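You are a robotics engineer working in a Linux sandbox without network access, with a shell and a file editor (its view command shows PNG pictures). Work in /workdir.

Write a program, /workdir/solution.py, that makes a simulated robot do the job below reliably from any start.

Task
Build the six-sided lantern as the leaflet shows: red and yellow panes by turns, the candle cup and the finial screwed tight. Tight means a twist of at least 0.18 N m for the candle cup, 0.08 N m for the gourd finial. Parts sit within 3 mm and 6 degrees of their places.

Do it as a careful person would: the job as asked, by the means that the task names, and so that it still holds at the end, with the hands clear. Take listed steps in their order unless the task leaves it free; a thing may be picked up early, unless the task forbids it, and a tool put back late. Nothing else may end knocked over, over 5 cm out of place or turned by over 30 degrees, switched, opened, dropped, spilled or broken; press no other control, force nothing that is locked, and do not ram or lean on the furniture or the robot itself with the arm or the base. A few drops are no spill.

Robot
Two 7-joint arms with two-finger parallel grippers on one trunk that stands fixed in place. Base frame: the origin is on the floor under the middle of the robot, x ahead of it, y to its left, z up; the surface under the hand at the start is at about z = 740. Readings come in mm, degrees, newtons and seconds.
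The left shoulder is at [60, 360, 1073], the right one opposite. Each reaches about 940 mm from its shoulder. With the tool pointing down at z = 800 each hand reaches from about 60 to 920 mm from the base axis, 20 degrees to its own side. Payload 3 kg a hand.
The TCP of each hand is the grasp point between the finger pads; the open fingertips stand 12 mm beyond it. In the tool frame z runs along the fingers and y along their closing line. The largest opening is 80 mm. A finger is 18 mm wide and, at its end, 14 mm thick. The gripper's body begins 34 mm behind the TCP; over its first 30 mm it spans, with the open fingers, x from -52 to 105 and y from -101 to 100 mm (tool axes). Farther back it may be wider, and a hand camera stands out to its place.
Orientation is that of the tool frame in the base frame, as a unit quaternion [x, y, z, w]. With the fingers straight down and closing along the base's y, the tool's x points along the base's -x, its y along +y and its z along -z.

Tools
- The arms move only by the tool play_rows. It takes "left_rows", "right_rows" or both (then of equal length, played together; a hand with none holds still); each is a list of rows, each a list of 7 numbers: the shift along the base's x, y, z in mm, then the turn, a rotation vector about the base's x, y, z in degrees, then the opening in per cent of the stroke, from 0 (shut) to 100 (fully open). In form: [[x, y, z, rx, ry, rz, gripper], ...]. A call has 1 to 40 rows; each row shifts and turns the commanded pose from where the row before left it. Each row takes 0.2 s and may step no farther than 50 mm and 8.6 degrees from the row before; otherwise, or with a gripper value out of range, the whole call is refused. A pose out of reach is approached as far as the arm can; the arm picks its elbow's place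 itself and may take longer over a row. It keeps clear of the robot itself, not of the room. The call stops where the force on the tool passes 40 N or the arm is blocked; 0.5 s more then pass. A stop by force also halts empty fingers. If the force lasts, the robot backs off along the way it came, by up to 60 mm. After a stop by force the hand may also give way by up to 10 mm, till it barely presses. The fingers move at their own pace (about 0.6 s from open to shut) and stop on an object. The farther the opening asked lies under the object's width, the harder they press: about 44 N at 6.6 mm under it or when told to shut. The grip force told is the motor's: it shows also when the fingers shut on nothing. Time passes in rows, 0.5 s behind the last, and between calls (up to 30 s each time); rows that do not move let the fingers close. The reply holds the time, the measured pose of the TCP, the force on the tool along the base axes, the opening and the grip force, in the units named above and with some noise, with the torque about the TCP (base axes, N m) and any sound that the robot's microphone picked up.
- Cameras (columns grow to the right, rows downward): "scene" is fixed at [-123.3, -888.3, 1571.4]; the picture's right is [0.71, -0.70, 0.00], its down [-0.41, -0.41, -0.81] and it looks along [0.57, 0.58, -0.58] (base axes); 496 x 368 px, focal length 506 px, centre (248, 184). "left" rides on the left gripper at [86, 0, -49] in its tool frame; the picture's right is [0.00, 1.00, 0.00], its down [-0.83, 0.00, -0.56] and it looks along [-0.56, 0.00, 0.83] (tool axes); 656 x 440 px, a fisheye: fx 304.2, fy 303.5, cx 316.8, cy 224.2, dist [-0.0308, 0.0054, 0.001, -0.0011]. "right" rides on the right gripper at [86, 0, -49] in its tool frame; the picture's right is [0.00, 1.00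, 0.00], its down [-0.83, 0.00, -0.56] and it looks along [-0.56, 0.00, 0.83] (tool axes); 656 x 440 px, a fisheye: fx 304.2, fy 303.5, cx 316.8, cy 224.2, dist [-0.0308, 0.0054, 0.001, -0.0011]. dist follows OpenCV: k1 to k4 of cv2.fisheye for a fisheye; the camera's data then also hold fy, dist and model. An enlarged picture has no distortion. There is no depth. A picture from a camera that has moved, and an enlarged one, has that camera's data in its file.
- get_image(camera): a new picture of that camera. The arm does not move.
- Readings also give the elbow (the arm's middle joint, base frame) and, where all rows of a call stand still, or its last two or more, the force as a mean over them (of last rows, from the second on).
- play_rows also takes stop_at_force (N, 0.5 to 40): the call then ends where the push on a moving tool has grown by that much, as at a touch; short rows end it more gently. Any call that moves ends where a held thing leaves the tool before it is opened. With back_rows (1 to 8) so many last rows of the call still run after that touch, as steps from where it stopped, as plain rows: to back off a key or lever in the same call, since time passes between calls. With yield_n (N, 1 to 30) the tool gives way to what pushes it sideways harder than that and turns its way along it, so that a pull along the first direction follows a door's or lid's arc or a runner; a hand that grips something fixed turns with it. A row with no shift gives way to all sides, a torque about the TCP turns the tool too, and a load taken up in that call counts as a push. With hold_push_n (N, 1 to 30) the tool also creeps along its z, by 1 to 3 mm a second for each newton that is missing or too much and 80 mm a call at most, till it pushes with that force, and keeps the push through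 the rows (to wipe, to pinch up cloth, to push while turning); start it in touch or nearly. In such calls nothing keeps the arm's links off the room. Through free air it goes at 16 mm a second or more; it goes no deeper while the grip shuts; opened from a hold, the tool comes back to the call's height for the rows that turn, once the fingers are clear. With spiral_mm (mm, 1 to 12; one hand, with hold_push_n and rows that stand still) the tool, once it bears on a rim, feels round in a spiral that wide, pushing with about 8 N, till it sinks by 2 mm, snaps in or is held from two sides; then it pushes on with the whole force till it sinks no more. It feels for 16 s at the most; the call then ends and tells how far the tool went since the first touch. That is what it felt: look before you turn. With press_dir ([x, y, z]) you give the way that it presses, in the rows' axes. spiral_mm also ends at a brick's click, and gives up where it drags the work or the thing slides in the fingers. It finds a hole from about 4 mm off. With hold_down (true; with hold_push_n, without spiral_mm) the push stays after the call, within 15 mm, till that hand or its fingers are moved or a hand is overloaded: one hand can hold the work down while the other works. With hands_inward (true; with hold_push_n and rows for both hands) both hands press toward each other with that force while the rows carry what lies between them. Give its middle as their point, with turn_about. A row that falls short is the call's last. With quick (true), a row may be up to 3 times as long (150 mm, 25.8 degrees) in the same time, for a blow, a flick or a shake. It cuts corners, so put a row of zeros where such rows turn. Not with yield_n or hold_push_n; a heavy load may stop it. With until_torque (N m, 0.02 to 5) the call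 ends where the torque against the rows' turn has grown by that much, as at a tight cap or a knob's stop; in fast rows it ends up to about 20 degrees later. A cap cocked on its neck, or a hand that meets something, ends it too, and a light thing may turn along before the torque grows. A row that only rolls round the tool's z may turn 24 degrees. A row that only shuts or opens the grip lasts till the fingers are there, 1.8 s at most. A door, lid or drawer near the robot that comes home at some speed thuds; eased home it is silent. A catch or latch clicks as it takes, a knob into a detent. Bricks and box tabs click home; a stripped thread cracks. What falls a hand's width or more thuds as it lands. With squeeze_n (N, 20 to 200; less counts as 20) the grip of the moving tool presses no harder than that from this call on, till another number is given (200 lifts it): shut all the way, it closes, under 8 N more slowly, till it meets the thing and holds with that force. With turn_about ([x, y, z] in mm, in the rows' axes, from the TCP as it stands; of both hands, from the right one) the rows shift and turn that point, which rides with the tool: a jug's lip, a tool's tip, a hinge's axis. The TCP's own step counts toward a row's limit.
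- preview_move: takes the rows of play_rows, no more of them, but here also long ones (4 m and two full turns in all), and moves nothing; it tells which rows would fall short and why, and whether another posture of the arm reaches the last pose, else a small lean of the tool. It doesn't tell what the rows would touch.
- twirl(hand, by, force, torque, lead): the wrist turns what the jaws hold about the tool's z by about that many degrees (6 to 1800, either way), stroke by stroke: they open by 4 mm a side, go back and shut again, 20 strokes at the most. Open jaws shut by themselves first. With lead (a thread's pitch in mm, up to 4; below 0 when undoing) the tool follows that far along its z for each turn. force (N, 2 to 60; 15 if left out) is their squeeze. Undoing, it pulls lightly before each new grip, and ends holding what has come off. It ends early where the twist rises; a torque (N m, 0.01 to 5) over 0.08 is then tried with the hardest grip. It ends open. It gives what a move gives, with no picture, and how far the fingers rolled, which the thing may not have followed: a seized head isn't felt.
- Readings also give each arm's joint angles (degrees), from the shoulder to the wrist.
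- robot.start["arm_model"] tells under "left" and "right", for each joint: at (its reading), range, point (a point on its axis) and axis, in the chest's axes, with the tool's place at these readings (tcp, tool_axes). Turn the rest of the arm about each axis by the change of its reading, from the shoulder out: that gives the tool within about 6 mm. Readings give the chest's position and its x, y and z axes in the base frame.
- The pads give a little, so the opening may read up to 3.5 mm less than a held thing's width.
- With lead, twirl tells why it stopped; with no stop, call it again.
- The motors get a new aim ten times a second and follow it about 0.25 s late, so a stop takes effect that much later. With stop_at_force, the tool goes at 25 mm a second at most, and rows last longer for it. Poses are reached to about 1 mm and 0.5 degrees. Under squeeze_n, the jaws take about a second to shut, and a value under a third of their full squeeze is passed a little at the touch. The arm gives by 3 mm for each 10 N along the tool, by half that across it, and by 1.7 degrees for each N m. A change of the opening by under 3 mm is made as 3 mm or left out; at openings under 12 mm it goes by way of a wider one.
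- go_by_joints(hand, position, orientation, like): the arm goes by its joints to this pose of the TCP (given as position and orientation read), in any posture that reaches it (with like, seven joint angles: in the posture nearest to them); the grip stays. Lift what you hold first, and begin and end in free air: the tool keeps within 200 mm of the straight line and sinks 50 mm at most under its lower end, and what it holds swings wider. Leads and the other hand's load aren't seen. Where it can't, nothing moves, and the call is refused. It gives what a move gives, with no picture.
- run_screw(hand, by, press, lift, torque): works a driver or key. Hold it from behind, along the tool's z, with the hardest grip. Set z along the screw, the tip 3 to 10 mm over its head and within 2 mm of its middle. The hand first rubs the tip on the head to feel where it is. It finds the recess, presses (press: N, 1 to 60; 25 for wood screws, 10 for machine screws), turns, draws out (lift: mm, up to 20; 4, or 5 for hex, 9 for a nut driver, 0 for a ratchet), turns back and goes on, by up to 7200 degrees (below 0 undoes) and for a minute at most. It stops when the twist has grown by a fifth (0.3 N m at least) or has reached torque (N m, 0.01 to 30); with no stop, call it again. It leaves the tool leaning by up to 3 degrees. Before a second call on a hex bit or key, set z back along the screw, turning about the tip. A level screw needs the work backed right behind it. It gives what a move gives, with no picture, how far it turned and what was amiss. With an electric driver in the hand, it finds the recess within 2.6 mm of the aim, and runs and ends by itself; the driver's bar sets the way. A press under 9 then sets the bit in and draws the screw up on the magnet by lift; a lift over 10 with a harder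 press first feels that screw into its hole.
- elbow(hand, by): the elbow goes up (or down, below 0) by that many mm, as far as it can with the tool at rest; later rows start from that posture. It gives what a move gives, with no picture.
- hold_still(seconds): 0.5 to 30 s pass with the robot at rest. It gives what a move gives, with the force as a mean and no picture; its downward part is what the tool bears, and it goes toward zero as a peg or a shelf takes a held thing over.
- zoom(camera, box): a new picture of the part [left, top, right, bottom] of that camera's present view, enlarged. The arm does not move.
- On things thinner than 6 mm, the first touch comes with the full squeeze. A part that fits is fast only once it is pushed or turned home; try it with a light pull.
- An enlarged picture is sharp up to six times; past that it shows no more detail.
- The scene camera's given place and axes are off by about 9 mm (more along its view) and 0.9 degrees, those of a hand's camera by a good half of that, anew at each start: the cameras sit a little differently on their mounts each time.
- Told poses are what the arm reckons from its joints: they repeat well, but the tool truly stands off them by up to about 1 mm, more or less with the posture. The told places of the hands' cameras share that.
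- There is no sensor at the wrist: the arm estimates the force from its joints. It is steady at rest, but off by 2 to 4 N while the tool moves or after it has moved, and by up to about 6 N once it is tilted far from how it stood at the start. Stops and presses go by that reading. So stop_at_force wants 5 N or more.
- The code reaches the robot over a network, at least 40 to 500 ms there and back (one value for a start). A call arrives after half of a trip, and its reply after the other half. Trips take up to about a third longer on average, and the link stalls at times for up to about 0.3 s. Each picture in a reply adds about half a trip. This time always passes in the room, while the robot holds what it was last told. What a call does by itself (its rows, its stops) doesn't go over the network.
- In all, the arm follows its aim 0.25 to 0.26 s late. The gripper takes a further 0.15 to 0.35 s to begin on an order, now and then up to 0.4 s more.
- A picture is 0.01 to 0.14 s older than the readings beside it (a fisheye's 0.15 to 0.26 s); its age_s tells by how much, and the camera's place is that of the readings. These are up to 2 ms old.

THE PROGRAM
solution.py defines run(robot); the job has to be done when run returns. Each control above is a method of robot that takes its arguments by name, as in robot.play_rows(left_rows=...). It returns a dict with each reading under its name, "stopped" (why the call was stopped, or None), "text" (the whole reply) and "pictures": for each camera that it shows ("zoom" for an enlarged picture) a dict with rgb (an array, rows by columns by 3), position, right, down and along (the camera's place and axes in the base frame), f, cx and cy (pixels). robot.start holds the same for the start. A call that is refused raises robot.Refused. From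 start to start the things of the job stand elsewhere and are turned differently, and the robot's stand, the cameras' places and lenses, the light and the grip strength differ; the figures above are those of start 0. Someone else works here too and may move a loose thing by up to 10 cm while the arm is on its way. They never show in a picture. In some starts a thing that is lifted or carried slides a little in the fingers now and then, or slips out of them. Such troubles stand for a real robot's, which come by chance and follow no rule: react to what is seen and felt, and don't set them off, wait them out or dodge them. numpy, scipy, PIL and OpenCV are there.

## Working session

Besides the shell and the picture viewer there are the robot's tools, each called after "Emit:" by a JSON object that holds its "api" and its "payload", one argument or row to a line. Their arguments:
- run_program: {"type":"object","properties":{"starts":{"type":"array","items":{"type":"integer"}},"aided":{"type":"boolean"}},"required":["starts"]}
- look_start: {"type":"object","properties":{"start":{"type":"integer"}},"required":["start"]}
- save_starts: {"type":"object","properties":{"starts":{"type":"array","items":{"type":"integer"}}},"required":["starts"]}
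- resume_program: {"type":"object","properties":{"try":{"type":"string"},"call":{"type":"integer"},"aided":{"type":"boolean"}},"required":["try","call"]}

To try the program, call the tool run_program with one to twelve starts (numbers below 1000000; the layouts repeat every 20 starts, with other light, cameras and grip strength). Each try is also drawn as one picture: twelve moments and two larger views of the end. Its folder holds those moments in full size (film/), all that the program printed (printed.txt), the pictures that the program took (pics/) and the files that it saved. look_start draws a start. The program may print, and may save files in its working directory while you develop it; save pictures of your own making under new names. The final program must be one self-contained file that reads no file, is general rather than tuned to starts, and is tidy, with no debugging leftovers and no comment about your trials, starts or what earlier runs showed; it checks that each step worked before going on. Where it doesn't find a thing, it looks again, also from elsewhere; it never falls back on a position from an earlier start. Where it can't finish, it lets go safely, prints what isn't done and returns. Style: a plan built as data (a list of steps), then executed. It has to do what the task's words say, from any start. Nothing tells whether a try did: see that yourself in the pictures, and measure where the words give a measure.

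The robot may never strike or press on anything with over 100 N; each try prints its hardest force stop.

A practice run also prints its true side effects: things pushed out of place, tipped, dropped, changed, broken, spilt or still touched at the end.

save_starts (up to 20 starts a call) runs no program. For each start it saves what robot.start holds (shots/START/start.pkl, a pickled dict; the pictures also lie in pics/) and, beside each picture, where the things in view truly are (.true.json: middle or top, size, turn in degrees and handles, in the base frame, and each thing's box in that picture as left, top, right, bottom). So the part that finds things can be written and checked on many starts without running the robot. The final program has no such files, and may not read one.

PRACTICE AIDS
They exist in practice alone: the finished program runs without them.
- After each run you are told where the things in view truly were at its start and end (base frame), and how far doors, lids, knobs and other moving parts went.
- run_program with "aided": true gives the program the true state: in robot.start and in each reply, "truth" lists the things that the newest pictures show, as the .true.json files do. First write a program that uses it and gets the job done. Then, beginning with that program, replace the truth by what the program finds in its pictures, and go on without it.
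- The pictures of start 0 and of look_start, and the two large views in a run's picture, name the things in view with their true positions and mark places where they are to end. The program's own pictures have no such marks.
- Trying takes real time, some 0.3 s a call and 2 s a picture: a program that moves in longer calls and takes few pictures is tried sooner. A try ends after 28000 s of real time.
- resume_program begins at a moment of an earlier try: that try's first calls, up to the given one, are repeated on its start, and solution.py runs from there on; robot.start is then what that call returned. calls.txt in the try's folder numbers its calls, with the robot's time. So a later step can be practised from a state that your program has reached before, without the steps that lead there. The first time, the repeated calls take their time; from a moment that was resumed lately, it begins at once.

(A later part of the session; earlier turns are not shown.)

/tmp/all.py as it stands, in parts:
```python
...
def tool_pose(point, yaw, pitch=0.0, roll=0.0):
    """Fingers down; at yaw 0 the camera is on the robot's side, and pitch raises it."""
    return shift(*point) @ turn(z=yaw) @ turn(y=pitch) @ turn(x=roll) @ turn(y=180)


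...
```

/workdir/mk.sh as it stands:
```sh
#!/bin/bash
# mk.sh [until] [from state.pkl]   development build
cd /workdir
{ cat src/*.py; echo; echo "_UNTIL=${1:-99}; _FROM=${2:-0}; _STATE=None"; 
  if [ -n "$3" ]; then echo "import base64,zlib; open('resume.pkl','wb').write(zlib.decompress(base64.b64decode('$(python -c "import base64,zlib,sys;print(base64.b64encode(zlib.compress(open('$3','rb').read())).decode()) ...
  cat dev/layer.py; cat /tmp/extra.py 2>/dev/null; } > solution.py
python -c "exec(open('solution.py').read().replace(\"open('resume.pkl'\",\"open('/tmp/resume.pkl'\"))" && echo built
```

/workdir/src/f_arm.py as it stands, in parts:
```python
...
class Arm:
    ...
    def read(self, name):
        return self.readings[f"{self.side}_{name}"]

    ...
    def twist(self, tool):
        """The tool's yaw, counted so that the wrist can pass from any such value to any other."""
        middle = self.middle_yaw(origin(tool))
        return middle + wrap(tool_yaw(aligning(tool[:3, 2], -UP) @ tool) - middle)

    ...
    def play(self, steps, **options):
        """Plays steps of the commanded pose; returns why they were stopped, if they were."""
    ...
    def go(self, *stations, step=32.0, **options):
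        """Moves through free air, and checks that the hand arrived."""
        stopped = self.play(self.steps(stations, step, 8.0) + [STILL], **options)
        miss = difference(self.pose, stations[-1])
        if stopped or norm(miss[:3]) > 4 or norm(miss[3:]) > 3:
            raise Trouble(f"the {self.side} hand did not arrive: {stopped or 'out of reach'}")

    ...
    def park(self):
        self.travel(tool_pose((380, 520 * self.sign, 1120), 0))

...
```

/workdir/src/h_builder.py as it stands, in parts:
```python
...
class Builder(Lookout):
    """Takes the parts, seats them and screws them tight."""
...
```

```bash
cd /workdir; cut -c1-230 runs/017_start40/log.txt
```

```text
   0    0.0  #### step 0 find the parts
   0    0.0  >survey 
  11   24.8   recognise base False 0.89 [ 629.8 -205.1  741.4] tilt 0.0 yaw 127.0
  11   24.8   recognise roof False 0.39 [ 628.  -203.3  739.6] tilt 0.0 yaw 67.1
  11   24.8   recognise base False 0.49 [ 606.9 -430.4  740.6] tilt 0.0 yaw -103.6
  11   24.8   recognise roof False 0.65 [ 605.6 -431.8  741.1] tilt 0.0 yaw -105.5
  11   24.8   recognise base False 0.00 [ 653.1 -671.6  740.1] tilt 0.0 yaw 15.1
  11   24.8   recognise roof False 0.00 [ 659.9 -674.6  740. ] tilt 0.0 yaw 158.1
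  11   24.8   >calibrate 
  18   44.4    fits ['0.78', '0.78', '0.78'] state [ 5.9 -4.6  0.   0.   0.   0.4 -4.6  3.   8.7 -0.1  0.  -0.3]
  18   44.4   recognise base False 0.92 [ 635.7 -208.8  739.6] tilt 0.0 yaw 67.4
  18   44.4   recognise roof False 0.32 [ 631.2 -208.   740. ] tilt 0.0 yaw -172.7
  18   44.4   recognise base False 0.54 [ 614.2 -435.5  740.1] tilt 0.0 yaw 14.5
  18   44.4   recognise roof False 0.69 [ 612.2 -436.3  740. ] tilt 0.0 yaw -45.8
  18   44.4   recognise base False 0.00 [ 643.2 -673.4  740. ] tilt 0.0 yaw 54.8
  18   44.4   recognise roof False 0.00 [ 638.4 -668.7  740. ] tilt 0.0 yaw -128.7
  19   44.4   >examine [ 472. -172.  754.]  
  21   52.5    recognise drip pan False 1.07 [ 473.9 -174.2  740.6] tilt 0.0 yaw -177.5
  21   52.5    recognise candle cup False 0.19 [ 486.2 -193.5  755.4] tilt 92.0 yaw -147.5
  21   52.5    recognise finial False 0.16 [ 487.9 -165.5  753. ] tilt 88.6 yaw -16.3
  21   52.5    fits ['1.07', '0.66', '0.19', '0.14', '0.14', '0.14', '0.13', '0.16', '0.12', '0.13', '0.13', '0.15'] state [ 0.6 -0.4  0.6  0.   0.   0. ]
  21   52.5   >examine [ 456. -336.  768.]  
  23   56.5    recognise candle cup False 1.19 [ 454.9 -335.6  740.5] tilt 0.0 yaw -85.5
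  23   56.5    recognise finial False 0.52 [ 444.  -318.2  753.8] tilt 92.4 yaw 30.9
  23   56.5    fits ['0.33', '1.19', '0.45', '0.52', '0.23', '0.47', '0.28'] state [ 0.8 -0.3  0.5  0.   0.   0. ]
  23   56.5   >examine [ 468. -400.  754.]  
  25   59.8    recognise finial False 1.03 [ 456.6 -391.9  753.5] tilt 90.7 yaw 39.2
  25   59.8    fits ['1.03', '0.22', '0.20', '1.03'] state [ 0.2  0.3 -0.3  0.9 -0.  -0.5]
  25   59.8   >examine [ 488. -508.  784.]  
  27   63.4    recognise candle False 0.88 [ 486.1 -511.1  740. ] tilt 0.0 yaw 73.6
  27   63.4    fits ['0.88'] state [ 0.3 -0.4 -0.   0.   0.   0. ]
  27   63.4   = base [ 635.7 -208.8  739.6] tilt 0.0 yaw 67.4  | err [-0.3  1.2 -0.4] true [636.0, -210.0, 763.0] tilt 0 yaw -173.0
  27   63.4   = roof [ 612.2 -436.3  740. ] tilt 0.0 yaw -45.8  | err [ 0.2  0.7 -0. ] true [612.0, -437.0, 772.0] tilt 0 yaw -106.0
  27   63.4   = holder [591.8  34.9 740. ] tilt 0.0 yaw -127.3 
  27   63.4   = drip pan [ 473.9 -174.2  740.6] tilt 0.0 yaw -177.5  | err [-0.1  0.8  0.6] true [474.0, -175.0, 746.0] tilt 0 yaw 170.0
  27   63.4   = candle cup [ 454.9 -335.6  740.5] tilt 0.0 yaw -85.5  | err [-0.1  0.4  0.5] true [455.0, -336.0, 757.0] tilt 0 yaw -30.0
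  27   63.4   = finial [ 456.6 -391.9  753.5] tilt 90.7 yaw 39.2  | err [-0.4  1.4  0.2] true [469.0, -408.0, 753.0] tilt 90 yaw -53.0
  27   63.4   = candle [ 486.1 -511.1  740. ] tilt 0.0 yaw 73.6  | err [ 0.1  0.9 -0. ] true [486.0, -512.0, 775.0] tilt 0 yaw -163.0
  27   63.4   = red pane [609.2 112.1 746. ] tilt 6.0 yaw -127.3  | err [-1.8  1.4 -0.8] true [616.0, 107.0, 806.0] tilt 6 yaw -128.0
  27   63.4   = red pane [565.6  54.9 746. ] tilt 6.0 yaw -127.3  | err [-1.5  1.1 -0.8] true [572.0, 50.0, 806.0] tilt 6 yaw -128.0
  27   63.4   = yellow pane [521.9  -2.4 746. ] tilt 6.0 yaw -127.3  | err [-1.1  1.9 -0.8] true [528.0, -8.0, 806.0] tilt 6 yaw -128.0
  27   63.4   = yellow pane [661.7  72.1 746. ] tilt 6.0 yaw -127.3  | err [-1.3  2.4 -0.8] true [668.0, 66.0, 806.0] tilt 6 yaw -128.0
  27   63.4   = yellow pane [618.1  14.9 746. ] tilt 6.0 yaw -127.3  | err [-1.   2.1 -0.8] true [624.0, 9.0, 806.0] tilt 6 yaw -128.0
  27   63.4   = red pane [574.4 -42.4 746. ] tilt 6.0 yaw -127.3  | err [-0.6  1.8 -0.8] true [580.0, -48.0, 806.0] tilt 6 yaw -128.0
  27   63.4   = leaflet [852. -60. 740.] tilt 0.0 yaw -90.0 
  27   63.4   = leaflet [ 860. -848.  740.] tilt 0.0 yaw -90.0 
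  27   63.4  #### step 1 lay the drip pan over the stud
  27   63.4  >mount drip pan
  27   63.4   >take drip pan drip pan
  27   63.4    >plan_grasp drip pan drip pan
  28   63.4     = grasp right tool [ 473.9 -174.2  754.6] z [-0.0, -0.0, -1.0] yaw 183 in part [-0.  0. 14.] w 52 76 merit 30
  30   70.8    >check drip pan
  31   70.8     fits ['0.85'] state [-0.4 -0.2  0.2  0.   0.   0. ]
  31   70.8     = drip pan [ 473.4 -174.4  740.8] tilt 0.0 yaw -177.5  | err [-0.6  0.6  0.8] true [474.0, -175.0, 746.0] tilt 0 yaw 170.0
  31   70.8    >grip  
  32   74.7       play 13 {'stop_at_force': 10} ->  [ 473.5 -175.1  774.8] yaw 183 F [-0.4, 0.3, -1.9] T [-0.07, 0.0, 0.21] w 76.0
  33   76.6       play 6 {'stop_at_force': 8} ->  [ 472.9 -174.2  757.6] yaw 183 F [0.3, -2.8, -0.9] T [0.38, 0.22, 0.02] w 76.0
  34   78.0       play 3 {'stop_at_force': 7} ->  [ 473.7 -175.   755.2] yaw 183 F [0.5, 0.6, 0.7] T [0.1, 0.12, 0.05] w 76.0
  35   80.1       play 2 {'squeeze_n': 40} ->  [ 473.8 -175.1  755.3] yaw 183 F [0.7, 0.7, 0.7] T [0.1, 0.12, 0.05] w 49.9
  36   82.2      play 5 {'stop_at_force': 25} ->  [ 473.7 -174.5  776.6] yaw 183 F [-0.8, -1.1, -3.0] T [0.13, -0.12, 0.09] w 49.9
  36   82.2    >measure_grip 
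  37   82.2     fits ['0.74'] state [-0.6 -0.6  0.5 -0.3 -0.1  0.2]
  37   82.2     = in hand [-0.6  0.6 14.5] [-0.3 -0.1  0.2] pose [ 473.1 -173.9  762.1] tilt 0.2 yaw -177.7  | err [-0.9  1.1  1.1] true [474.0, -175.0, 767.0] tilt 0 yaw 170.0
  37   82.2   >insert drip pan
  37   82.2    >line_up drip pan
  38   85.6     >check base
  39   85.6      fits ['0.75'] state [-0.3 -0.8  1.3  0.   0.  -0. ]
  39   85.6      = base [ 635.4 -209.6  740.8] tilt 0.0 yaw 67.4  | err [-0.6  0.4  0.8] true [636.0, -210.0, 763.0] tilt 0 yaw -173.0
  39   85.6     >measure_grip 
  40   85.6      fits ['0.74'] state [ 0.  -0.  -0.   0.   0.   0.2]
  40   85.6      = in hand [-0.6  0.6 14.5] [-0.3 -0.   0.5] pose [ 636.  -208.5  798.5] tilt 0.2 yaw 172.1  | err [-1.   0.5  0.5] true [637.0, -209.0, 804.0] tilt 0 yaw 160.0
  50  100.8      play 12 {'stop_at_force': 7} -> stopped in row 10 (right hand): the force on the tool change [ 636.5 -210.7  787.4] yaw 173 F [-0.9, -1.0, 0.2] T [0.21, -0.1, 0.08] w 49.8
  50  100.8    >measure_grip 
  51  100.8     fits ['0.78'] state [ 0.   0.  -0.1  0.2 -1.   0.2]
  51  100.8     = in hand [-0.6  0.6 14.4] [-0.1 -1.1  0.7] pose [ 635.8 -210.   773. ] tilt 1.0 yaw 172.3  | err [-1.1  1.   1. ] true [637.0, -211.0, 778.0] tilt 1 yaw 160.0
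  53  104.8   >confirm drip pan 
  55  106.8    fits ['0.75', '0.89'] state [ 0.5 -0.3 -0.2  0.1 -0.1  0.6]
  55  106.8    = drip pan [ 635.7 -209.3  773.2] tilt 0.0 yaw 172.3  | err [-1.3  1.7  1.2] true [637.0, -211.0, 778.0] tilt 0 yaw 160.0
  55  106.8  #### step 2 set the candle cup on the stud
  55  106.8  >mount candle cup
  55  106.8   >take candle cup candle cup
  55  106.8    >plan_grasp candle cup candle cup
  56  106.8     = grasp right tool [ 454.9 -335.6  767. ] z [0.0, -0.0, -1.0] yaw -56 in part [ 0.   0.  26.5] w 29 53 merit 30
  58  116.7    >check candle cup
  59  116.7     fits ['0.87'] state [ 0.5 -1.5  0.3  0.   0.   0. ]
  59  116.7     = candle cup [ 455.4 -337.1  740.8] tilt 0.0 yaw -85.5  | err [ 0.4 -1.1  0.8] true [455.0, -336.0, 757.0] tilt 0 yaw -30.0
  59  116.7    >grip  
  60  120.2       play 11 {'stop_at_force': 10} ->  [ 455.8 -336.7  786.8] yaw -55 F [0.4, -1.7, 0.8] T [0.24, 0.12, 0.13] w 52.6
  61  122.1       play 6 {'stop_at_force': 8} ->  [ 454.8 -337.4  770.5] yaw -56 F [-1.5, -1.3, 1.9] T [0.25, -0.26, 0.22] w 52.6
  65  127.2       play 4 {'stop_at_force': 7} ->  [ 455.  -337.3  767.4] yaw -56 F [-1.4, -0.6, -0.9] T [0.22, -0.07, 0.21] w 52.6
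  66  128.8       play 2 {'squeeze_n': 40} ->  [ 455.1 -337.2  767.5] yaw -56 F [-1.4, -0.2, 2.2] T [0.16, 0.05, 0.27] w 29.4
  67  130.8      play 5 {'stop_at_force': 25} ->  [ 455.2 -337.3  788.4] yaw -56 F [1.0, -1.7, -1.1] T [0.14, 0.11, 0.17] w 29.4
  67  130.8    >measure_grip 
  68  130.8     fits ['0.80'] state [-0.1 -0.6  0.2 -0.1  0.5 -0.1]
  68  130.8     = in hand [-0.4  0.5 26.7] [ 0.   0.5 29.9] pose [ 454.7 -337.6  761.7] tilt 0.3 yaw -85.8  | err [ 0.8 -0.7  0.7] true [454.0, -337.0, 778.0] tilt 0 yaw -31.0
  68  130.8   >insert candle cup
  68  130.8    >line_up candle cup
  69  134.5     >check base
  70  134.5      fits ['0.77'] state [ 0.1 -1.1  0.1  0.   0.   0.6]
  70  134.5      = base [ 635.8 -210.3  741.3] tilt 0.0 yaw 68.0  | err [-0.2 -0.3  1.3] true [636.0, -210.0, 763.0] tilt 0 yaw -173.0
  70  134.5     >measure_grip 
  71  134.5      fits ['0.82'] state [-0.  -0.   0.  -0.   0.  -0.1]
  71  134.5      = in hand [-0.4  0.5 26.7] [ 0.   0.6 29.7] pose [ 635.3 -208.3  800.7] tilt 0.2 yaw -82.6  | err [ 0.3 -0.3  1.7] true [635.0, -208.0, 816.0] tilt 0 yaw -28.0
  79  146.6      play 8 {'stop_at_force': 7} -> stopped in row 8 (right hand): the force on the tool changed [ 636.9 -210.3  806.6] yaw -52 F [1.0, -2.5, -1.3] T [0.24, 0.2, 0.28] w 29.4
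  79  146.6    >measure_grip 
  80  146.6     fits ['0.81'] state [-0.   0.  -0.   0.1 -0.1 -0.1]
  80  146.6     = in hand [-0.4  0.5 26.7] [ 0.1  0.4 29.7] pose [ 636.5 -210.7  779.9] tilt 0.2 yaw -81.6  | err [ 0.5 -0.7  0.9] true [636.0, -210.0, 796.0] tilt 0 yaw -27.0
  82  150.7   >confirm candle cup 
  84  152.6    fits ['0.76', '0.88'] state [ 0.1 -0.3 -1.1  0.3 -0.1  0.3]
  84  152.6    = candle cup [ 636.4 -210.   781.1] tilt 0.0 yaw -82.3  | err [ 0.4 -0.   2.1] true [636.0, -210.0, 796.0] tilt 0 yaw -27.0
  84  152.6  #### step 3 screw the candle cup tight
  84  152.6  >screw candle cup
  86  161.9   >check base
  87  161.9    fits ['0.78'] state [-0.3  1.1 -0.3  0.   0.  -0.1]
  87  161.9    = base [ 636.1 -209.   741. ] tilt 0.0 yaw 67.6  | err [0.1 1.  1. ] true [636.0, -210.0, 763.0] tilt 0 yaw -173.0
  87  161.9   >grip  
  88  164.4      play 6 {'stop_at_force': 10} ->  [ 636.5 -209.5  827.9] yaw 180 F [-1.2, -0.5, -0.6] T [0.13, -0.21, 0.26] w 39.5
  89  166.4      play 6 {'stop_at_force': 8} ->  [ 635.9 -208.6  810. ] yaw 180 F [-0.3, -2.2, -0.1] T [0.24, -0.07, 0.15] w 39.5
  90  167.7      play 3 {'stop_at_force': 7} ->  [ 636.7 -209.4  807.4] yaw 180 F [-0.1, -0.1, 1.2] T [0.08, -0.16, 0.11] w 39.5
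  91  169.3      play 2 {'squeeze_n': 40} ->  [ 636.7 -209.5  807.4] yaw 180 F [0.1, -0.4, 1.3] T [0.07, -0.14, 0.1] w 29.6
  92  170.6     play 40 {'hold_push_n': 8, 'until_torque': 0.2025} -> stopped in row 3 (right hand): the torque grew by the amount [ 636.7 -209.6  807.4] yaw 173 F [-0.4, -0.6, -0.7] T [0.45, 0.07, 0.11] w 29.6
  97  179.1     play 2 {'squeeze_n': 40} ->  [ 635.4 -209.5  807.5] yaw 180 F [-2.2, -3.0, -1.4] T [0.23, -0.08, 0.21] w 29.4
  98  189.1     play 40 {'hold_push_n': 13, 'until_torque': 0.27} ->  [ 637.3 -208.2  807.1] yaw 100 F [-1.5, -1.6, 12.0] T [0.25, 0.15, 0.27] w 29.4
  99  197.8     play 40 {'hold_push_n': 13, 'until_torque': 0.27} ->  [ 638.4 -208.7  807. ] yaw 20 F [1.2, -1.5, 12.8] T [-0.14, -0.14, 0.02] w 29.4
 100  199.6     play 40 {'hold_push_n': 13, 'until_torque': 0.27} -> stopped in row 4 (right hand): the torque grew by the amount [ 638.1 -208.8  807. ] yaw 14 F [-2.3, -0.8, -1.8] T [0.25, -0.24, 0.13] w 29.4
 104  207.1     play 2 {'squeeze_n': 40} ->  [ 635.8 -208.9  806.6] yaw 180 F [-0.7, -0.3, 0.0] T [0.07, 0.05, 0.15] w 29.1
 105  217.1     play 40 {'hold_push_n': 13, 'until_torque': 0.27} ->  [ 636.8 -208.   806.3] yaw 100 F [-3.9, -2.3, 9.9] T [0.23, 0.01, 0.25] w 29.1
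 106  225.9     play 40 {'hold_push_n': 13, 'until_torque': 0.27} ->  [ 637.8 -208.6  806.2] yaw 20 F [-2.5, -2.6, 13.1] T [0.16, 0.05, 0.33] w 29.1
 107  234.7     play 40 {'hold_push_n': 13, 'until_torque': 0.27} ->  [ 637.3 -209.6  805.6] yaw -60 F [-4.3, -4.9, 11.5] T [0.12, 0.16, 0.04] w 29.1
 112  244.4     play 2 {'squeeze_n': 40} ->  [ 636.  -209.2  806. ] yaw 180 F [-0.8, 1.2, -0.1] T [0.13, 0.05, 0.19] w 29.0
 113  254.0     play 40 {'hold_push_n': 8, 'until_torque': 0.2025} ->  [ 637.3 -209.9  805.1] yaw -60 F [-2.1, -3.5, 7.9] T [0.2, 0.19, 0.1] w 29.0
 117  261.9     play 2 {'squeeze_n': 40} ->  [ 636.1 -209.   804.6] yaw 180 F [-3.5, -1.9, -1.5] T [0.18, -0.4, -0.11] w 29.0
 118  263.3     play 40 {'hold_push_n': 8, 'until_torque': 0.2025} -> stopped in row 3 (right hand): the torque grew by the amount [ 636.1 -208.9  804.6] yaw 172 F [-1.1, -1.9, -0.7] T [0.26, -0.17, 0.14] w 29.0
 122  270.8     play 2 {'squeeze_n': 40} ->  [ 635.5 -208.8  804.2] yaw 180 F [-0.3, -1.3, -0.1] T [0.23, 0.08, 0.16] w 29.4
 123  279.6     play 40 {'hold_push_n': 13, 'until_torque': 0.27} ->  [ 636.7 -207.5  804. ] yaw 99 F [-1.5, 1.4, 14.6] T [-0.09, 0.18, 0.27] w 29.4
 124  288.3     play 40 {'hold_push_n': 13, 'until_torque': 0.27} ->  [ 638.2 -208.6  803.7] yaw 20 F [2.0, -2.9, 13.5] T [0.29, 0.41, 0.05] w 29.4
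 125  302.5     play 40 {'hold_push_n': 13, 'until_torque': 0.27} -> stopped in row 38 (right hand): the torque grew by the amoun [ 637.9 -210.1  803.5] yaw -55 F [0.0, -0.8, -0.1] T [0.19, 0.08, 0.3] w 29.4
 131  312.5     play 2 {'squeeze_n': 40} ->  [ 635.7 -208.8  803.1] yaw 179 F [-0.7, -2.0, -0.3] T [0.25, -0.07, 0.09] w 29.0
 132  322.9     play 40 {'hold_push_n': 13, 'until_torque': 0.27} ->  [ 636.8 -207.7  802.7] yaw 100 F [0.2, -1.3, 12.1] T [0.16, 0.21, 0.04] w 29.0
 133  335.6     play 40 {'hold_push_n': 13, 'until_torque': 0.27} ->  [ 637.9 -208.6  802.4] yaw 20 F [-0.7, -2.4, 12.7] T [0.05, -0.02, 0.2] w 29.0
 134  344.8     play 40 {'hold_push_n': 13, 'until_torque': 0.27} ->  [ 637.7 -209.9  802. ] yaw -61 F [-1.5, -4.4, 12.4] T [0.23, 0.29, 0.19] w 29.0
 136  347.8     play 13 {} -> stopped in row 3 (right hand): the force on the tool passed  [ 635.6 -209.3  796.2] yaw -42 F [0.5, -1.1, -1.4] T [0.1, -0.05, 0.19] w 37.9
 136  347.8   !! screw play_rows was refused: row 1 steps farther than a row can; nothing moved
 136  347.8  >recover 
 138  352.6     play 12 {'stop_at_force': 20} ->  [ 635.8 -209.3  850.7] yaw -42 F [-0.4, -1.4, 0.1] T [0.28, -0.08, 0.09] w 47.8
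 138  352.6  >screw candle cup
 140  361.7   >check base
 141  361.7    fits ['0.78'] state [ 0.3  0.7 -0.1  0.   0.  -0.1]
 141  361.7    = base [ 636.3 -208.2  741. ] tilt 0.0 yaw 67.5  | err [-0.7  0.8  1. ] true [637.0, -209.0, 763.0] tilt 0 yaw -173.0
 141  361.7   >grip  
 142  364.1      play 6 {'stop_at_force': 10} ->  [ 636.1 -207.7  823. ] yaw 180 F [-0.6, 0.2, -1.7] T [0.07, -0.03, 0.14] w 41.0
 143  366.1      play 6 {'stop_at_force': 8} ->  [ 636.8 -208.2  804.9] yaw 180 F [-0.3, 0.2, 0.4] T [0.12, -0.11, 0.07] w 41.0
 144  367.4      play 3 {'stop_at_force': 7} ->  [ 636.8 -208.1  803.2] yaw 180 F [-0.9, -0.4, 0.0] T [0.17, -0.12, 0.07] w 41.0
 145  369.0      play 2 {'squeeze_n': 40} ->  [ 636.5 -208.4  803.3] yaw 180 F [-1.5, -0.3, -1.4] T [0.27, -0.25, -0.1] w 29.0
 146  370.4     play 40 {'hold_push_n': 8, 'until_torque': 0.2025} -> stopped in row 3 (right hand): the torque grew by the amount [ 636.4 -208.3  803.3] yaw 175 F [-0.6, -3.0, -0.6] T [0.42, -0.1, 0.28] w 29.0
 151  379.1     play 2 {'squeeze_n': 40} ->  [ 636.2 -208.4  802.6] yaw 180 F [-2.4, -0.3, -0.7] T [0.17, -0.28, 0.21] w 29.3
 152  387.8     play 40 {'hold_push_n': 13, 'until_torque': 0.27} ->  [ 636.7 -208.   802.3] yaw 100 F [-2.9, -2.3, 10.1] T [0.12, 0.06, 0.18] w 29.3
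 153  396.6     play 40 {'hold_push_n': 13, 'until_torque': 0.27} ->  [ 637.4 -208.4  802. ] yaw 20 F [-3.1, -3.8, 9.5] T [0.32, 0.0, 0.07] w 29.3
 154  399.7     play 40 {'hold_push_n': 13, 'until_torque': 0.27} -> stopped in row 8 (right hand): the torque grew by the amount [ 637.4 -208.5  801.9] yaw 8 F [-1.9, -0.9, 0.5] T [0.24, -0.13, 0.19] w 29.3
 159  408.4     play 2 {'squeeze_n': 40} ->  [ 636.1 -208.3  800.4] yaw 180 F [-1.5, -0.5, -1.0] T [0.29, -0.03, 0.32] w 28.8
 160  417.1     play 40 {'hold_push_n': 13, 'until_torque': 0.27} ->  [ 636.9 -208.   800.3] yaw 100 F [-4.2, -1.3, 12.3] T [-0.01, 0.18, 0.23] w 28.6
 161  426.3     play 40 {'hold_push_n': 13, 'until_torque': 0.27} ->  [ 638.1 -208.5  799.1] yaw 20 F [-0.2, -2.1, 13.0] T [-0.22, -0.05, 0.12] w 29.6
 162  427.4     play 40 {'hold_push_n': 13, 'until_torque': 0.27} -> stopped in row 2 (right hand): the torque grew by the amount [ 637.9 -208.4  799.1] yaw 19 F [-0.3, -1.9, 0.1] T [0.57, 0.04, 0.05] w 29.6
 166  435.1     play 2 {'squeeze_n': 40} ->  [ 636.3 -208.3  801.6] yaw 180 F [1.5, -1.9, 0.0] T [0.25, 0.11, 0.11] w 29.4
 167  436.3     play 40 {'hold_push_n': 13, 'until_torque': 0.27} -> stopped in row 3 (right hand): the torque grew by the amount [ 636.7 -207.8  801.5] yaw 178 F [-3.1, -1.6, -0.1] T [0.52, -0.21, 0.31] w 29.4
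 169  439.5   >confirm candle cup
 171  441.4    fits ['0.77', '0.78'] state [-0.3  0.  -0.3  0.2 -0.  -0.2]
 171  441.4    = candle cup [ 636.9 -207.2  775.3] tilt 0.0 yaw 63.9  | err [-0.1  0.8  1.3] true [637.0, -208.0, 791.0] tilt 0 yaw -39.0
 171  441.4  end cpu 14
```

```bash
cd /workdir; sed -n '/step 3/,$p' runs/017_start41/log.txt | grep -v squeeze_n | cut -c1-200 | sed 's/stopped in row/row/; s/(right hand): the//'; for r in 012 013 014; do echo == $r; cut -c1-170 runs/${r}_start38/printed.txt | head -40; done
```

```text
  73  138.3  #### step 3 screw the candle cup tight
  73  138.3  >screw candle cup
  75  143.7   >check base
  76  143.7    fits ['0.74'] state [ 0.1  0.2  0.   0.   0.  -0.1]
  76  143.7    = base [612.2  -1.2 738.8] tilt 0.0 yaw 86.0  | err [-0.8 -0.2 -1.2] true [613.0, -1.0, 763.0] tilt 0 yaw -94.0
  76  143.7   >grip  
  77  146.3      play 6 {'stop_at_force': 10} ->  [612.4  -1.  825.3] yaw 198 F [0.2, -1.5, 1.1] T [0.17, -0.03, 0.32] w 39.6
  78  148.3      play 6 {'stop_at_force': 8} ->  [612.2  -1.7 808.4] yaw 198 F [-4.2, -0.6, -0.3] T [-0.07, -0.36, 0.24] w 39.6
  79  149.9      play 4 {'stop_at_force': 7} ->  [612.4  -0.6 804.7] yaw 198 F [-0.9, -1.6, -0.6] T [0.27, -0.28, 0.22] w 39.6
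  81  160.4     play 40 {'hold_push_n': 8, 'until_torque': 0.2025} ->  [612.2  -0.5 803.8] yaw -42 F [-3.8, -0.5, 8.5] T [-0.02, -0.09, 0.18] w 29.5
  86  179.8     play 40 {'hold_push_n': 8, 'until_torque': 0.2025} ->  [613.   -0.9 803. ] yaw -42 F [-3.0, -1.8, 6.5] T [-0.11, -0.01, 0.17] w 29.5
  93  198.6     play 40 {'hold_push_n': 8, 'until_torque': 0.2025} -> row 21  torque grew by the amoun [613.   -0.6 803.7] yaw 80 F [-1.8, -0.7, 0.2] T [0.15, -0.33, 0.16] 
  98  214.9     play 40 {'hold_push_n': 13, 'until_torque': 0.27} ->  [613.    0.4 802.2] yaw 118 F [-2.5, -2.6, 12.9] T [0.09, -0.14, 0.04] w 29.6
  99  227.3     play 40 {'hold_push_n': 13, 'until_torque': 0.27} ->  [614.4  -0.2 802. ] yaw 38 F [-0.6, -0.3, 12.2] T [-0.06, -0.17, 0.09] w 29.6
 100  237.7     play 40 {'hold_push_n': 13, 'until_torque': 0.27} ->  [614.3  -1.1 801.6] yaw -42 F [-1.6, -3.2, 12.4] T [0.11, -0.06, 0.15] w 29.6
 106  257.9     play 40 {'hold_push_n': 8, 'until_torque': 0.2025} ->  [614.3  -2.5 800.9] yaw -42 F [-1.2, -5.5, 9.8] T [-0.22, 0.01, 0.06] w 29.6
 111  275.4     play 40 {'hold_push_n': 8, 'until_torque': 0.2025} ->  [613.7  -0.  799.9] yaw 78 F [-1.3, -1.7, 7.8] T [0.03, -0.07, 0.22] w 29.6
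 112  284.2     play 40 {'hold_push_n': 8, 'until_torque': 0.2025} ->  [614.2  -1.4 799.5] yaw -42 F [-2.2, -2.7, 9.6] T [-0.11, -0.06, 0.16] w 29.6
 118  296.3     play 40 {'hold_push_n': 8, 'until_torque': 0.2025} -> row 6  torque grew by the amount [612.4  -0.9 799.7] yaw 184 F [-1.3, 0.1, 0.3] T [0.0, -0.12, 0.06] w
 122  317.1     play 40 {'hold_push_n': 13, 'until_torque': 0.27} ->  [613.3   0.9 799.4] yaw 118 F [-4.9, -1.5, 11.7] T [-0.01, -0.03, 0.06] w 28.6
 123  323.3     play 40 {'hold_push_n': 13, 'until_torque': 0.27} -> row 16  torque grew by the amoun [613.8   1.  799.3] yaw 88 F [-1.9, -2.0, -0.9] T [0.21, -0.71, 0.03] 
 128  332.2     play 40 {'hold_push_n': 13, 'until_torque': 0.27} -> row 3  torque grew by the amount [612.4  -0.5 799. ] yaw 196 F [-0.8, 0.7, -2.1] T [0.42, -0.26, 0.12] 
 130  335.6   >confirm candle cup
 132  337.7    fits ['0.73', '0.83'] state [-0.5 -0.  -0.6  0.   0.3 -0.3]
 132  337.7    = candle cup [613.7  -0.1 773.1] tilt 0.0 yaw 86.5  | err [-0.3 -0.1 -0.9] true [614.0, 0.0, 791.0] tilt 0 yaw 11.0
 132  337.7  end cpu 13
== 012
gripped 169.3 [540.4 -27.2 803.5] 97.1 F [0.3, 0.2, 0.7] T [0.04, 0.04, 0.16] w 28.9
[('base', [541.0, -27.0, 763.0], 70.0), (' cup', [541.0, -27.0, 791.0], -58.0)]
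pressed 169.3 [540.5 -27.2 803.5] 97.1 F [-2.0, -1.4, 7.4] T [0.0, 0.09, 0.16] w 28.9
turned 169.3 [541.  -26.7 802.8] 67.3 F [-2.1, -1.3, 10.0] T [-0.1, -0.04, 0.08] w 28.6
8 0.15 {'t': 179.5, "right joints allow a turn about the tool's z of": [190.0, -210.0]}
[('base', [541.0, -27.0, 763.0], 66.0), (' cup', [541.0, -27.0, 791.0], -33.0)]
pressed 169.3 [541.1 -26.6 802.8] 67.3 F [-1.5, -0.7, 7.9] T [-0.07, -0.07, 0.07] w 28.6
turned 169.3 [541.1 -26.6 802.7] 37.4 F [-0.4, 0.4, 9.2] T [-0.19, 0.07, 0.17] w 28.6
8 None {'t': 184.3, "right joints allow a turn about the tool's z of": [160.0, -240.0]}
[('base', [541.0, -27.0, 763.0], 66.0), (' cup', [541.0, -27.0, 791.0], -63.0)]
pressed 169.3 [541.2 -26.6 802.7] 37.4 F [-2.9, -1.3, 15.9] T [-0.18, 0.06, 0.16] w 28.6
turned 169.3 [541.2 -26.8 802.6] 23.1 F [-0.9, -0.4, 2.5] T [0.19, 0.13, 0.16] w 28.6
15 0.25 {'stopped': 'stopped in row 6 (right hand): the torque grew by the amount asked; the commanded pose is now the measured one', 't': 188.4, "right joints allow a tu
[('base', [541.0, -27.0, 763.0], 67.0), (' cup', [541.0, -27.0, 791.0], -78.0)]
pressed 169.3 [541.3 -26.5 802.6] 23.3 F [-4.1, -3.6, 14.6] T [0.19, 0.24, 0.19] w 28.6
turned 169.3 [545.1 -25.9 802.5] -6.2 F [3.0, 0.4, 15.4] T [-0.39, -0.05, 0.45] w 28.9
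15 None {'t': 193.2, "right joints allow a turn about the tool's z of": [110.0, -290.0]}
[('base', [543.0, -26.0, 763.0], 63.0), (' cup', [543.0, -26.0, 791.0], -89.0)]
pressed 169.3 [545.1 -25.9 802.4] -6.5 F [-2.8, -3.3, 30.8] T [-0.35, 0.12, 0.36] w 28.9
turned 169.3 [546.9 -27.4 802.4] -15.6 F [-1.0, 0.7, 0.4] T [-0.02, -0.28, 0.16] w 28.4
30 0.4 {'stopped': 'stopped in row 5 (right hand): the torque grew by the amount asked; the commanded pose is now the measured one', 't': 197.0, "right joints allow a tur
[('base', [543.0, -26.0, 763.0], 64.0), (' cup', [543.0, -26.0, 791.0], -90.0)]
pressed 169.3 [547.1 -27.  802.4] -15.5 F [-9.1, -4.6, 26.9] T [-0.47, 0.13, 0.23] w 28.4
turned 169.3 [550.8 -29.9 796. ] -44.9 F [-3.9, -11.2, 29.3] T [-0.26, 0.32, 0.48] w 28.4
30 None {'t': 201.8, "right joints allow a turn about the tool's z of": [70.0, -330.0]}
[('base', [545.0, -23.0, 763.0], 62.0), (' cup', [545.0, -23.0, 791.0], -93.0)]
pressed 169.3 [550.9 -29.6 796. ] -45.1 F [-3.2, -10.3, 27.5] T [-0.16, 0.05, 0.34] w 28.4
turned 169.3 [550.3 -27.4 795.9] -76.0 F [-2.7, -7.3, 28.1] T [0.01, 0.22, -0.17] w 22.1
30 None {'t': 206.7, "right joints allow a turn about the tool's z of": [40.0, -360.0]}
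[('base', [546.0, -10.0, 763.0], 59.0), (' cup', [546.0, -10.0, 791.0], -96.0)]
== 013
Traceback (most recent call last):
  File "solution.py", line 659, in run
    a.play([np.r_[0,0,-2,0,0,22]]+[np.r_[0,0,0,0,0,22]]*3+[np.zeros(6)]*2)
    ~~~~~~^^^^^^^^^^^^^^^^^^^^^^^^^^^^^^^^^^^^^^^^^^^^^^^^^^^^^^^^^^^^^^^^
  File "solution.py", line 554, in play
    reply = self.call("play_rows", **{f"{self.side}_rows": self.rows(batch)}, **options)
  File "solution.py", line 527, in call
    reply = getattr(self.robot, control)(**arguments)
Refused: row 1 steps farther than a row can; nothing moved
== 014
gripped 169.3 [541.  -27.  801.2] -34.7 F [-0.2, 1.6, 0.4] T [-0.22, 0.04, 0.19] w 29.4
lift 169.3 [540.8 -27.  803.6] -34.7 F [-1.3, 2.3, -4.9] T [-0.31, -0.12, -0.08] w 29.4
moved 169.3 [420.4  32.7 805. ] 5.4 F [0.7, 1.4, -5.3] T [-0.03, 0.05, 0.18] w 29.4
[('base', [421.0, 33.0, 763.0], 110.0), (' cup', [421.0, 33.0, 791.0], -18.0)]
```

```bash
cd /workdir; cat > /tmp/extra.py <<'E'

def run(robot):
    b=Builder(robot); a=b.arm; b.arms[1].park()
    a.go(tool_pose((560,-150,1000),170))
    np.set_printoptions(precision=2)
    for step,rows,n in ((-.5,2,24),(-1.5,2,24),(-3,3,16),(3,3,10)):
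        T=[]
        for i in range(n):
            a.play([np.r_[0,0,0,0,0,step]]*rows); T.append(a.read('torque')[2])
        T=np.array(T); d=T-T.mean(); print(step*rows,'mean %.2f sd %.2f rho %.2f'%(T.mean(),T.std(),(d[1:]*d[:-1]).mean()/d.var()),(T*100).round().astype(int))
    for speed in (2,6,15):
      for lim in (.2,.3):
        k=0; tot=0
        for rep in range(3):
            a.go(tool_pose((560,-150,1000),170)); a.play([np.r_[0,0,0,0,0,-2]]*2)
            y=a.twist(a.pose); s=a.play([np.r_[0,0,0,0,0,-speed]]*min(40,int(210/speed)),until_torque=lim); k+=s is not None; tot+=y-a.twist(a.pose)
        print('speed',speed,'lim',lim,'false',k,'in %.0f deg'%tot)
E
./mk.sh
```

```text
built
```

Emit:
{"api": "run_program", "payload": {
  "starts": [40,41,38],
  "aided": true
}}

```text
start 40: the program ran to its end; ended at 336 s after 130 calls; force stops 0; side effects: none; picture: runs/018_start40/film.png
truly, at the start (base frame, mm): lantern base middle [636.0, -210.0, 763.0], turned -173.0 degrees; drip pan middle [474.0, -175.0, 746.0], turned 170.0 degrees; battery candle middle [486.0, -512.0, 775.0], turned -163.0 degrees; red lantern pane middle [616.0, 107.0, 806.0], turned -128.0 degrees; yellow lantern pane middle [668.0, 66.0, 806.0], turned -128.0 degrees; red lantern pane middle [572.0, 50.0, 806.0], turned -128.0 degrees; yellow lantern pane middle [624.0, 9.0, 806.0], turned -128.0 degrees; red lantern pane middle [580.0, -48.0, 806.0], turned -128.0 degrees; yellow lantern pane middle [528.0, -8.0, 806.0], turned -128.0 degrees; lantern roof middle [612.0, -437.0, 772.0], turned -106.0 degrees; candle cup middle [455.0, -336.0, 757.0], turned -30.0 degrees; gourd finial middle [469.0, -408.0, 753.0], turned -53.0 degrees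; panel holder middle [594.0, 33.0, 750.0], turned -128.0 degrees; leaflet middle [856.0, -64.0, 873.0], turned -90.0 degrees; steel infuser middle [553.0, -580.0, 759.0], turned -90.0 degrees; small pitcher middle [448.0, -610.0, 771.0], turned -110.0 degrees
truly, at the end (base frame, mm): lantern base middle [636.0, -210.0, 763.0], turned -173.0 degrees; drip pan middle [474.0, -175.0, 746.0], turned 170.0 degrees; battery candle middle [486.0, -512.0, 775.0], turned -163.0 degrees; red lantern pane middle [616.0, 107.0, 806.0], turned -128.0 degrees; yellow lantern pane middle [668.0, 66.0, 806.0], turned -128.0 degrees; red lantern pane middle [572.0, 50.0, 806.0], turned -128.0 degrees; yellow lantern pane middle [624.0, 9.0, 806.0], turned -128.0 degrees; red lantern pane middle [580.0, -48.0, 806.0], turned -128.0 degrees; yellow lantern pane middle [528.0, -8.0, 806.0], turned -128.0 degrees; lantern roof middle [612.0, -437.0, 772.0], turned -106.0 degrees; candle cup middle [455.0, -336.0, 757.0], turned -30.0 degrees; gourd finial middle [469.0, -408.0, 753.0], turned -53.0 degrees; panel holder middle [594.0, 33.0, 750.0], turned -128.0 degrees; leaflet middle [856.0, -64.0, 873.0], turned -90.0 degrees
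-1.0 mean 0.11 sd 0.04 rho 0.40 [11  2  7 14 16 12 11  8  5 11  5  9  7  7 14 13 15 14 14 20 13 19 10 12]
-3.0 mean 0.15 sd 0.10 rho 0.54 [ 0  8  6  3 11 22 28 22 40 28 17 17 22 21  8 -1  7 20 12 17 10 23 11 10]
-9 mean 0.15 sd 0.06 rho -0.15 [32 17 19 10 12 22 12 16 15 14 23  6 16 10 14  8]
9 mean 0.12 sd 0.11 rho 0.43 [ 3 -8  8 28 21 26  8  5 10 18]
speed 2 lim 0.2 false 1 in 182 deg
speed 2 lim 0.3 false 0 in 240 deg
speed 6 lim 0.2 false 3 in 347 deg
speed 6 lim 0.3 false 0 in 631 deg
speed 15 lim 0.2 false 0 in 631 deg
speed 15 lim 0.3 false 0 in 632 deg

start 41: the program ran to its end; ended at 351 s after 130 calls; force stops 0; side effects: none; picture: runs/018_start41/film.png
truly, at the start (base frame, mm): lantern base middle [613.0, -1.0, 763.0], turned -94.0 degrees; drip pan middle [462.0, -161.0, 746.0], turned -35.0 degrees; battery candle middle [513.0, -311.0, 775.0], turned -130.0 degrees; red lantern pane middle [537.0, 297.0, 806.0], turned -107.0 degrees; yellow lantern pane middle [600.0, 277.0, 806.0], turned -107.0 degrees; red lantern pane middle [515.0, 228.0, 806.0], turned -107.0 degrees; yellow lantern pane middle [578.0, 208.0, 806.0], turned -107.0 degrees; red lantern pane middle [556.0, 139.0, 806.0], turned -107.0 degrees; yellow lantern pane middle [493.0, 159.0, 806.0], turned -107.0 degrees; lantern roof middle [719.0, -248.0, 772.0], turned -2.0 degrees; candle cup middle [516.0, -236.0, 757.0], turned 20.0 degrees; gourd finial middle [452.0, -260.0, 753.0], turned 40.0 degrees; panel holder middle [541.0, 220.0, 750.0], turned -107.0 degrees; steel infuser middle [603.0, -430.0, 759.0], turned -90.0 degrees; small pitcher middle [498.0, -460.0, 771.0], turned -110.0 degrees; small clay pot middle [703.0, -469.0,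 765.0], turned -78.0 degrees
truly, at the end (base frame, mm): lantern base middle [613.0, -1.0, 763.0], turned -94.0 degrees; drip pan middle [462.0, -161.0, 746.0], turned -35.0 degrees; battery candle middle [513.0, -311.0, 775.0], turned -130.0 degrees; red lantern pane middle [537.0, 297.0, 806.0], turned -107.0 degrees; yellow lantern pane middle [600.0, 277.0, 806.0], turned -107.0 degrees; red lantern pane middle [515.0, 228.0, 806.0], turned -107.0 degrees; yellow lantern pane middle [578.0, 208.0, 806.0], turned -107.0 degrees; red lantern pane middle [556.0, 139.0, 806.0], turned -107.0 degrees; yellow lantern pane middle [493.0, 159.0, 806.0], turned -107.0 degrees; lantern roof middle [719.0, -248.0, 772.0], turned -2.0 degrees; candle cup middle [516.0, -236.0, 757.0], turned 20.0 degrees; gourd finial middle [452.0, -260.0, 753.0], turned 40.0 degrees; steel infuser middle [603.0, -430.0, 759.0], turned -90.0 degrees; small pitcher middle [498.0, -460.0, 771.0], turned -110.0 degrees; small clay pot middle [703.0, -469.0, 765.0], turned -78.0 degrees; clay pot lid middle [598.0, -515.0, 753.0], turned -90.0 degrees
-1.0 mean 0.14 sd 0.08 rho 0.42 [22 25 10 10 16 26 10 27 16 19 22 20 16 13 13 18 20 -3  7  4 -1  3  4 12]
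-3.0 mean 0.10 sd 0.08 rho -0.12 [ 21 -10   4   8  22  14  10  16   5  24   6   8   9  12   1  12  10   0   8  15  19  11   0   6]
-9 mean 0.08 sd 0.05 rho -0.23 [ 5 17  4 -2 13  7 10 11  5  1  7  8  9  5 16  8]
9 mean 0.10 sd 0.05 rho 0.12 [20  8 10  5  4  8 12 13 16  7]
speed 2 lim 0.2 false 1 in 183 deg
speed 2 lim 0.3 false 0 in 241 deg
speed 6 lim 0.2 false 0 in 630 deg
speed 6 lim 0.3 false 0 in 630 deg
speed 15 lim 0.2 false 1 in 458 deg
speed 15 lim 0.3 false 0 in 631 deg

start 38: the program ran to its end; ended at 328 s after 130 calls; force stops 0; side effects: none; picture: runs/018_start38/film.png
truly, at the start (base frame, mm): lantern base middle [543.0, -24.0, 763.0], turned 75.0 degrees; drip pan middle [381.0, -132.0, 746.0], turned -103.0 degrees; battery candle middle [403.0, -328.0, 775.0], turned 139.0 degrees; red lantern pane middle [489.0, 296.0, 806.0], turned -102.0 degrees; yellow lantern pane middle [553.0, 283.0, 806.0], turned -102.0 degrees; red lantern pane middle [474.0, 226.0, 806.0], turned -102.0 degrees; yellow lantern pane middle [538.0, 212.0, 806.0], turned -102.0 degrees; red lantern pane middle [523.0, 142.0, 806.0], turned -102.0 degrees; yellow lantern pane middle [459.0, 156.0, 806.0], turned -102.0 degrees; lantern roof middle [580.0, -242.0, 772.0], turned -88.0 degrees; candle cup middle [413.0, -242.0, 757.0], turned -66.0 degrees; gourd finial middle [349.0, -237.0, 753.0], turned 104.0 degrees; panel holder middle [500.0, 220.0, 750.0], turned -102.0 degrees; leaflet middle [844.0, 0.0, 873.0], turned -84.0 degrees; steel infuser middle [503.0, -430.0, 759.0], turned -90.0 degrees; small clay pot middle [603.0, -469.0, 765.0], turned -78.0 degrees
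truly, at the end (base frame, mm): lantern base middle [543.0, -24.0, 763.0], turned 75.0 degrees; drip pan middle [381.0, -132.0, 746.0], turned -103.0 degrees; battery candle middle [403.0, -328.0, 775.0], turned 139.0 degrees; red lantern pane middle [489.0, 296.0, 806.0], turned -102.0 degrees; yellow lantern pane middle [553.0, 283.0, 806.0], turned -102.0 degrees; red lantern pane middle [474.0, 226.0, 806.0], turned -102.0 degrees; yellow lantern pane middle [538.0, 212.0, 806.0], turned -102.0 degrees; red lantern pane middle [523.0, 142.0, 806.0], turned -102.0 degrees; yellow lantern pane middle [459.0, 156.0, 806.0], turned -102.0 degrees; lantern roof middle [580.0, -242.0, 772.0], turned -88.0 degrees; candle cup middle [413.0, -242.0, 757.0], turned -66.0 degrees; gourd finial middle [349.0, -237.0, 753.0], turned 104.0 degrees; leaflet middle [844.0, 0.0, 873.0], turned -84.0 degrees; steel infuser middle [503.0, -430.0, 759.0], turned -90.0 degrees; small clay pot middle [603.0, -469.0, 765.0], turned -78.0 degrees; small pitcher middle [398.0, -460.0, 771.0], turned -110.0 degrees
-1.0 mean 0.16 sd 0.08 rho 0.06 [39 15 28 20 11 15  9 15  7 10 13 17 11 14  9  1 12 16 24 10 29 15 26 13]
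-3.0 mean 0.12 sd 0.06 rho 0.04 [ 7  1 25  7  1  8 13 16 14 17 11 12 17 14 20  9 25 14 10 12  9  6  4  9]
-9 mean 0.11 sd 0.07 rho -0.07 [19 16 17 21  9 14  4  9  0 16 -2 14  4  5 19 13]
9 mean 0.14 sd 0.08 rho -0.01 [29 11 14 -3 11  8 21 17 13 19]
speed 2 lim 0.2 false 0 in 240 deg
speed 2 lim 0.3 false 0 in 240 deg
speed 6 lim 0.2 false 2 in 419 deg
speed 6 lim 0.3 false 0 in 630 deg
speed 15 lim 0.2 false 0 in 630 deg
speed 15 lim 0.3 false 0 in 631 deg
```

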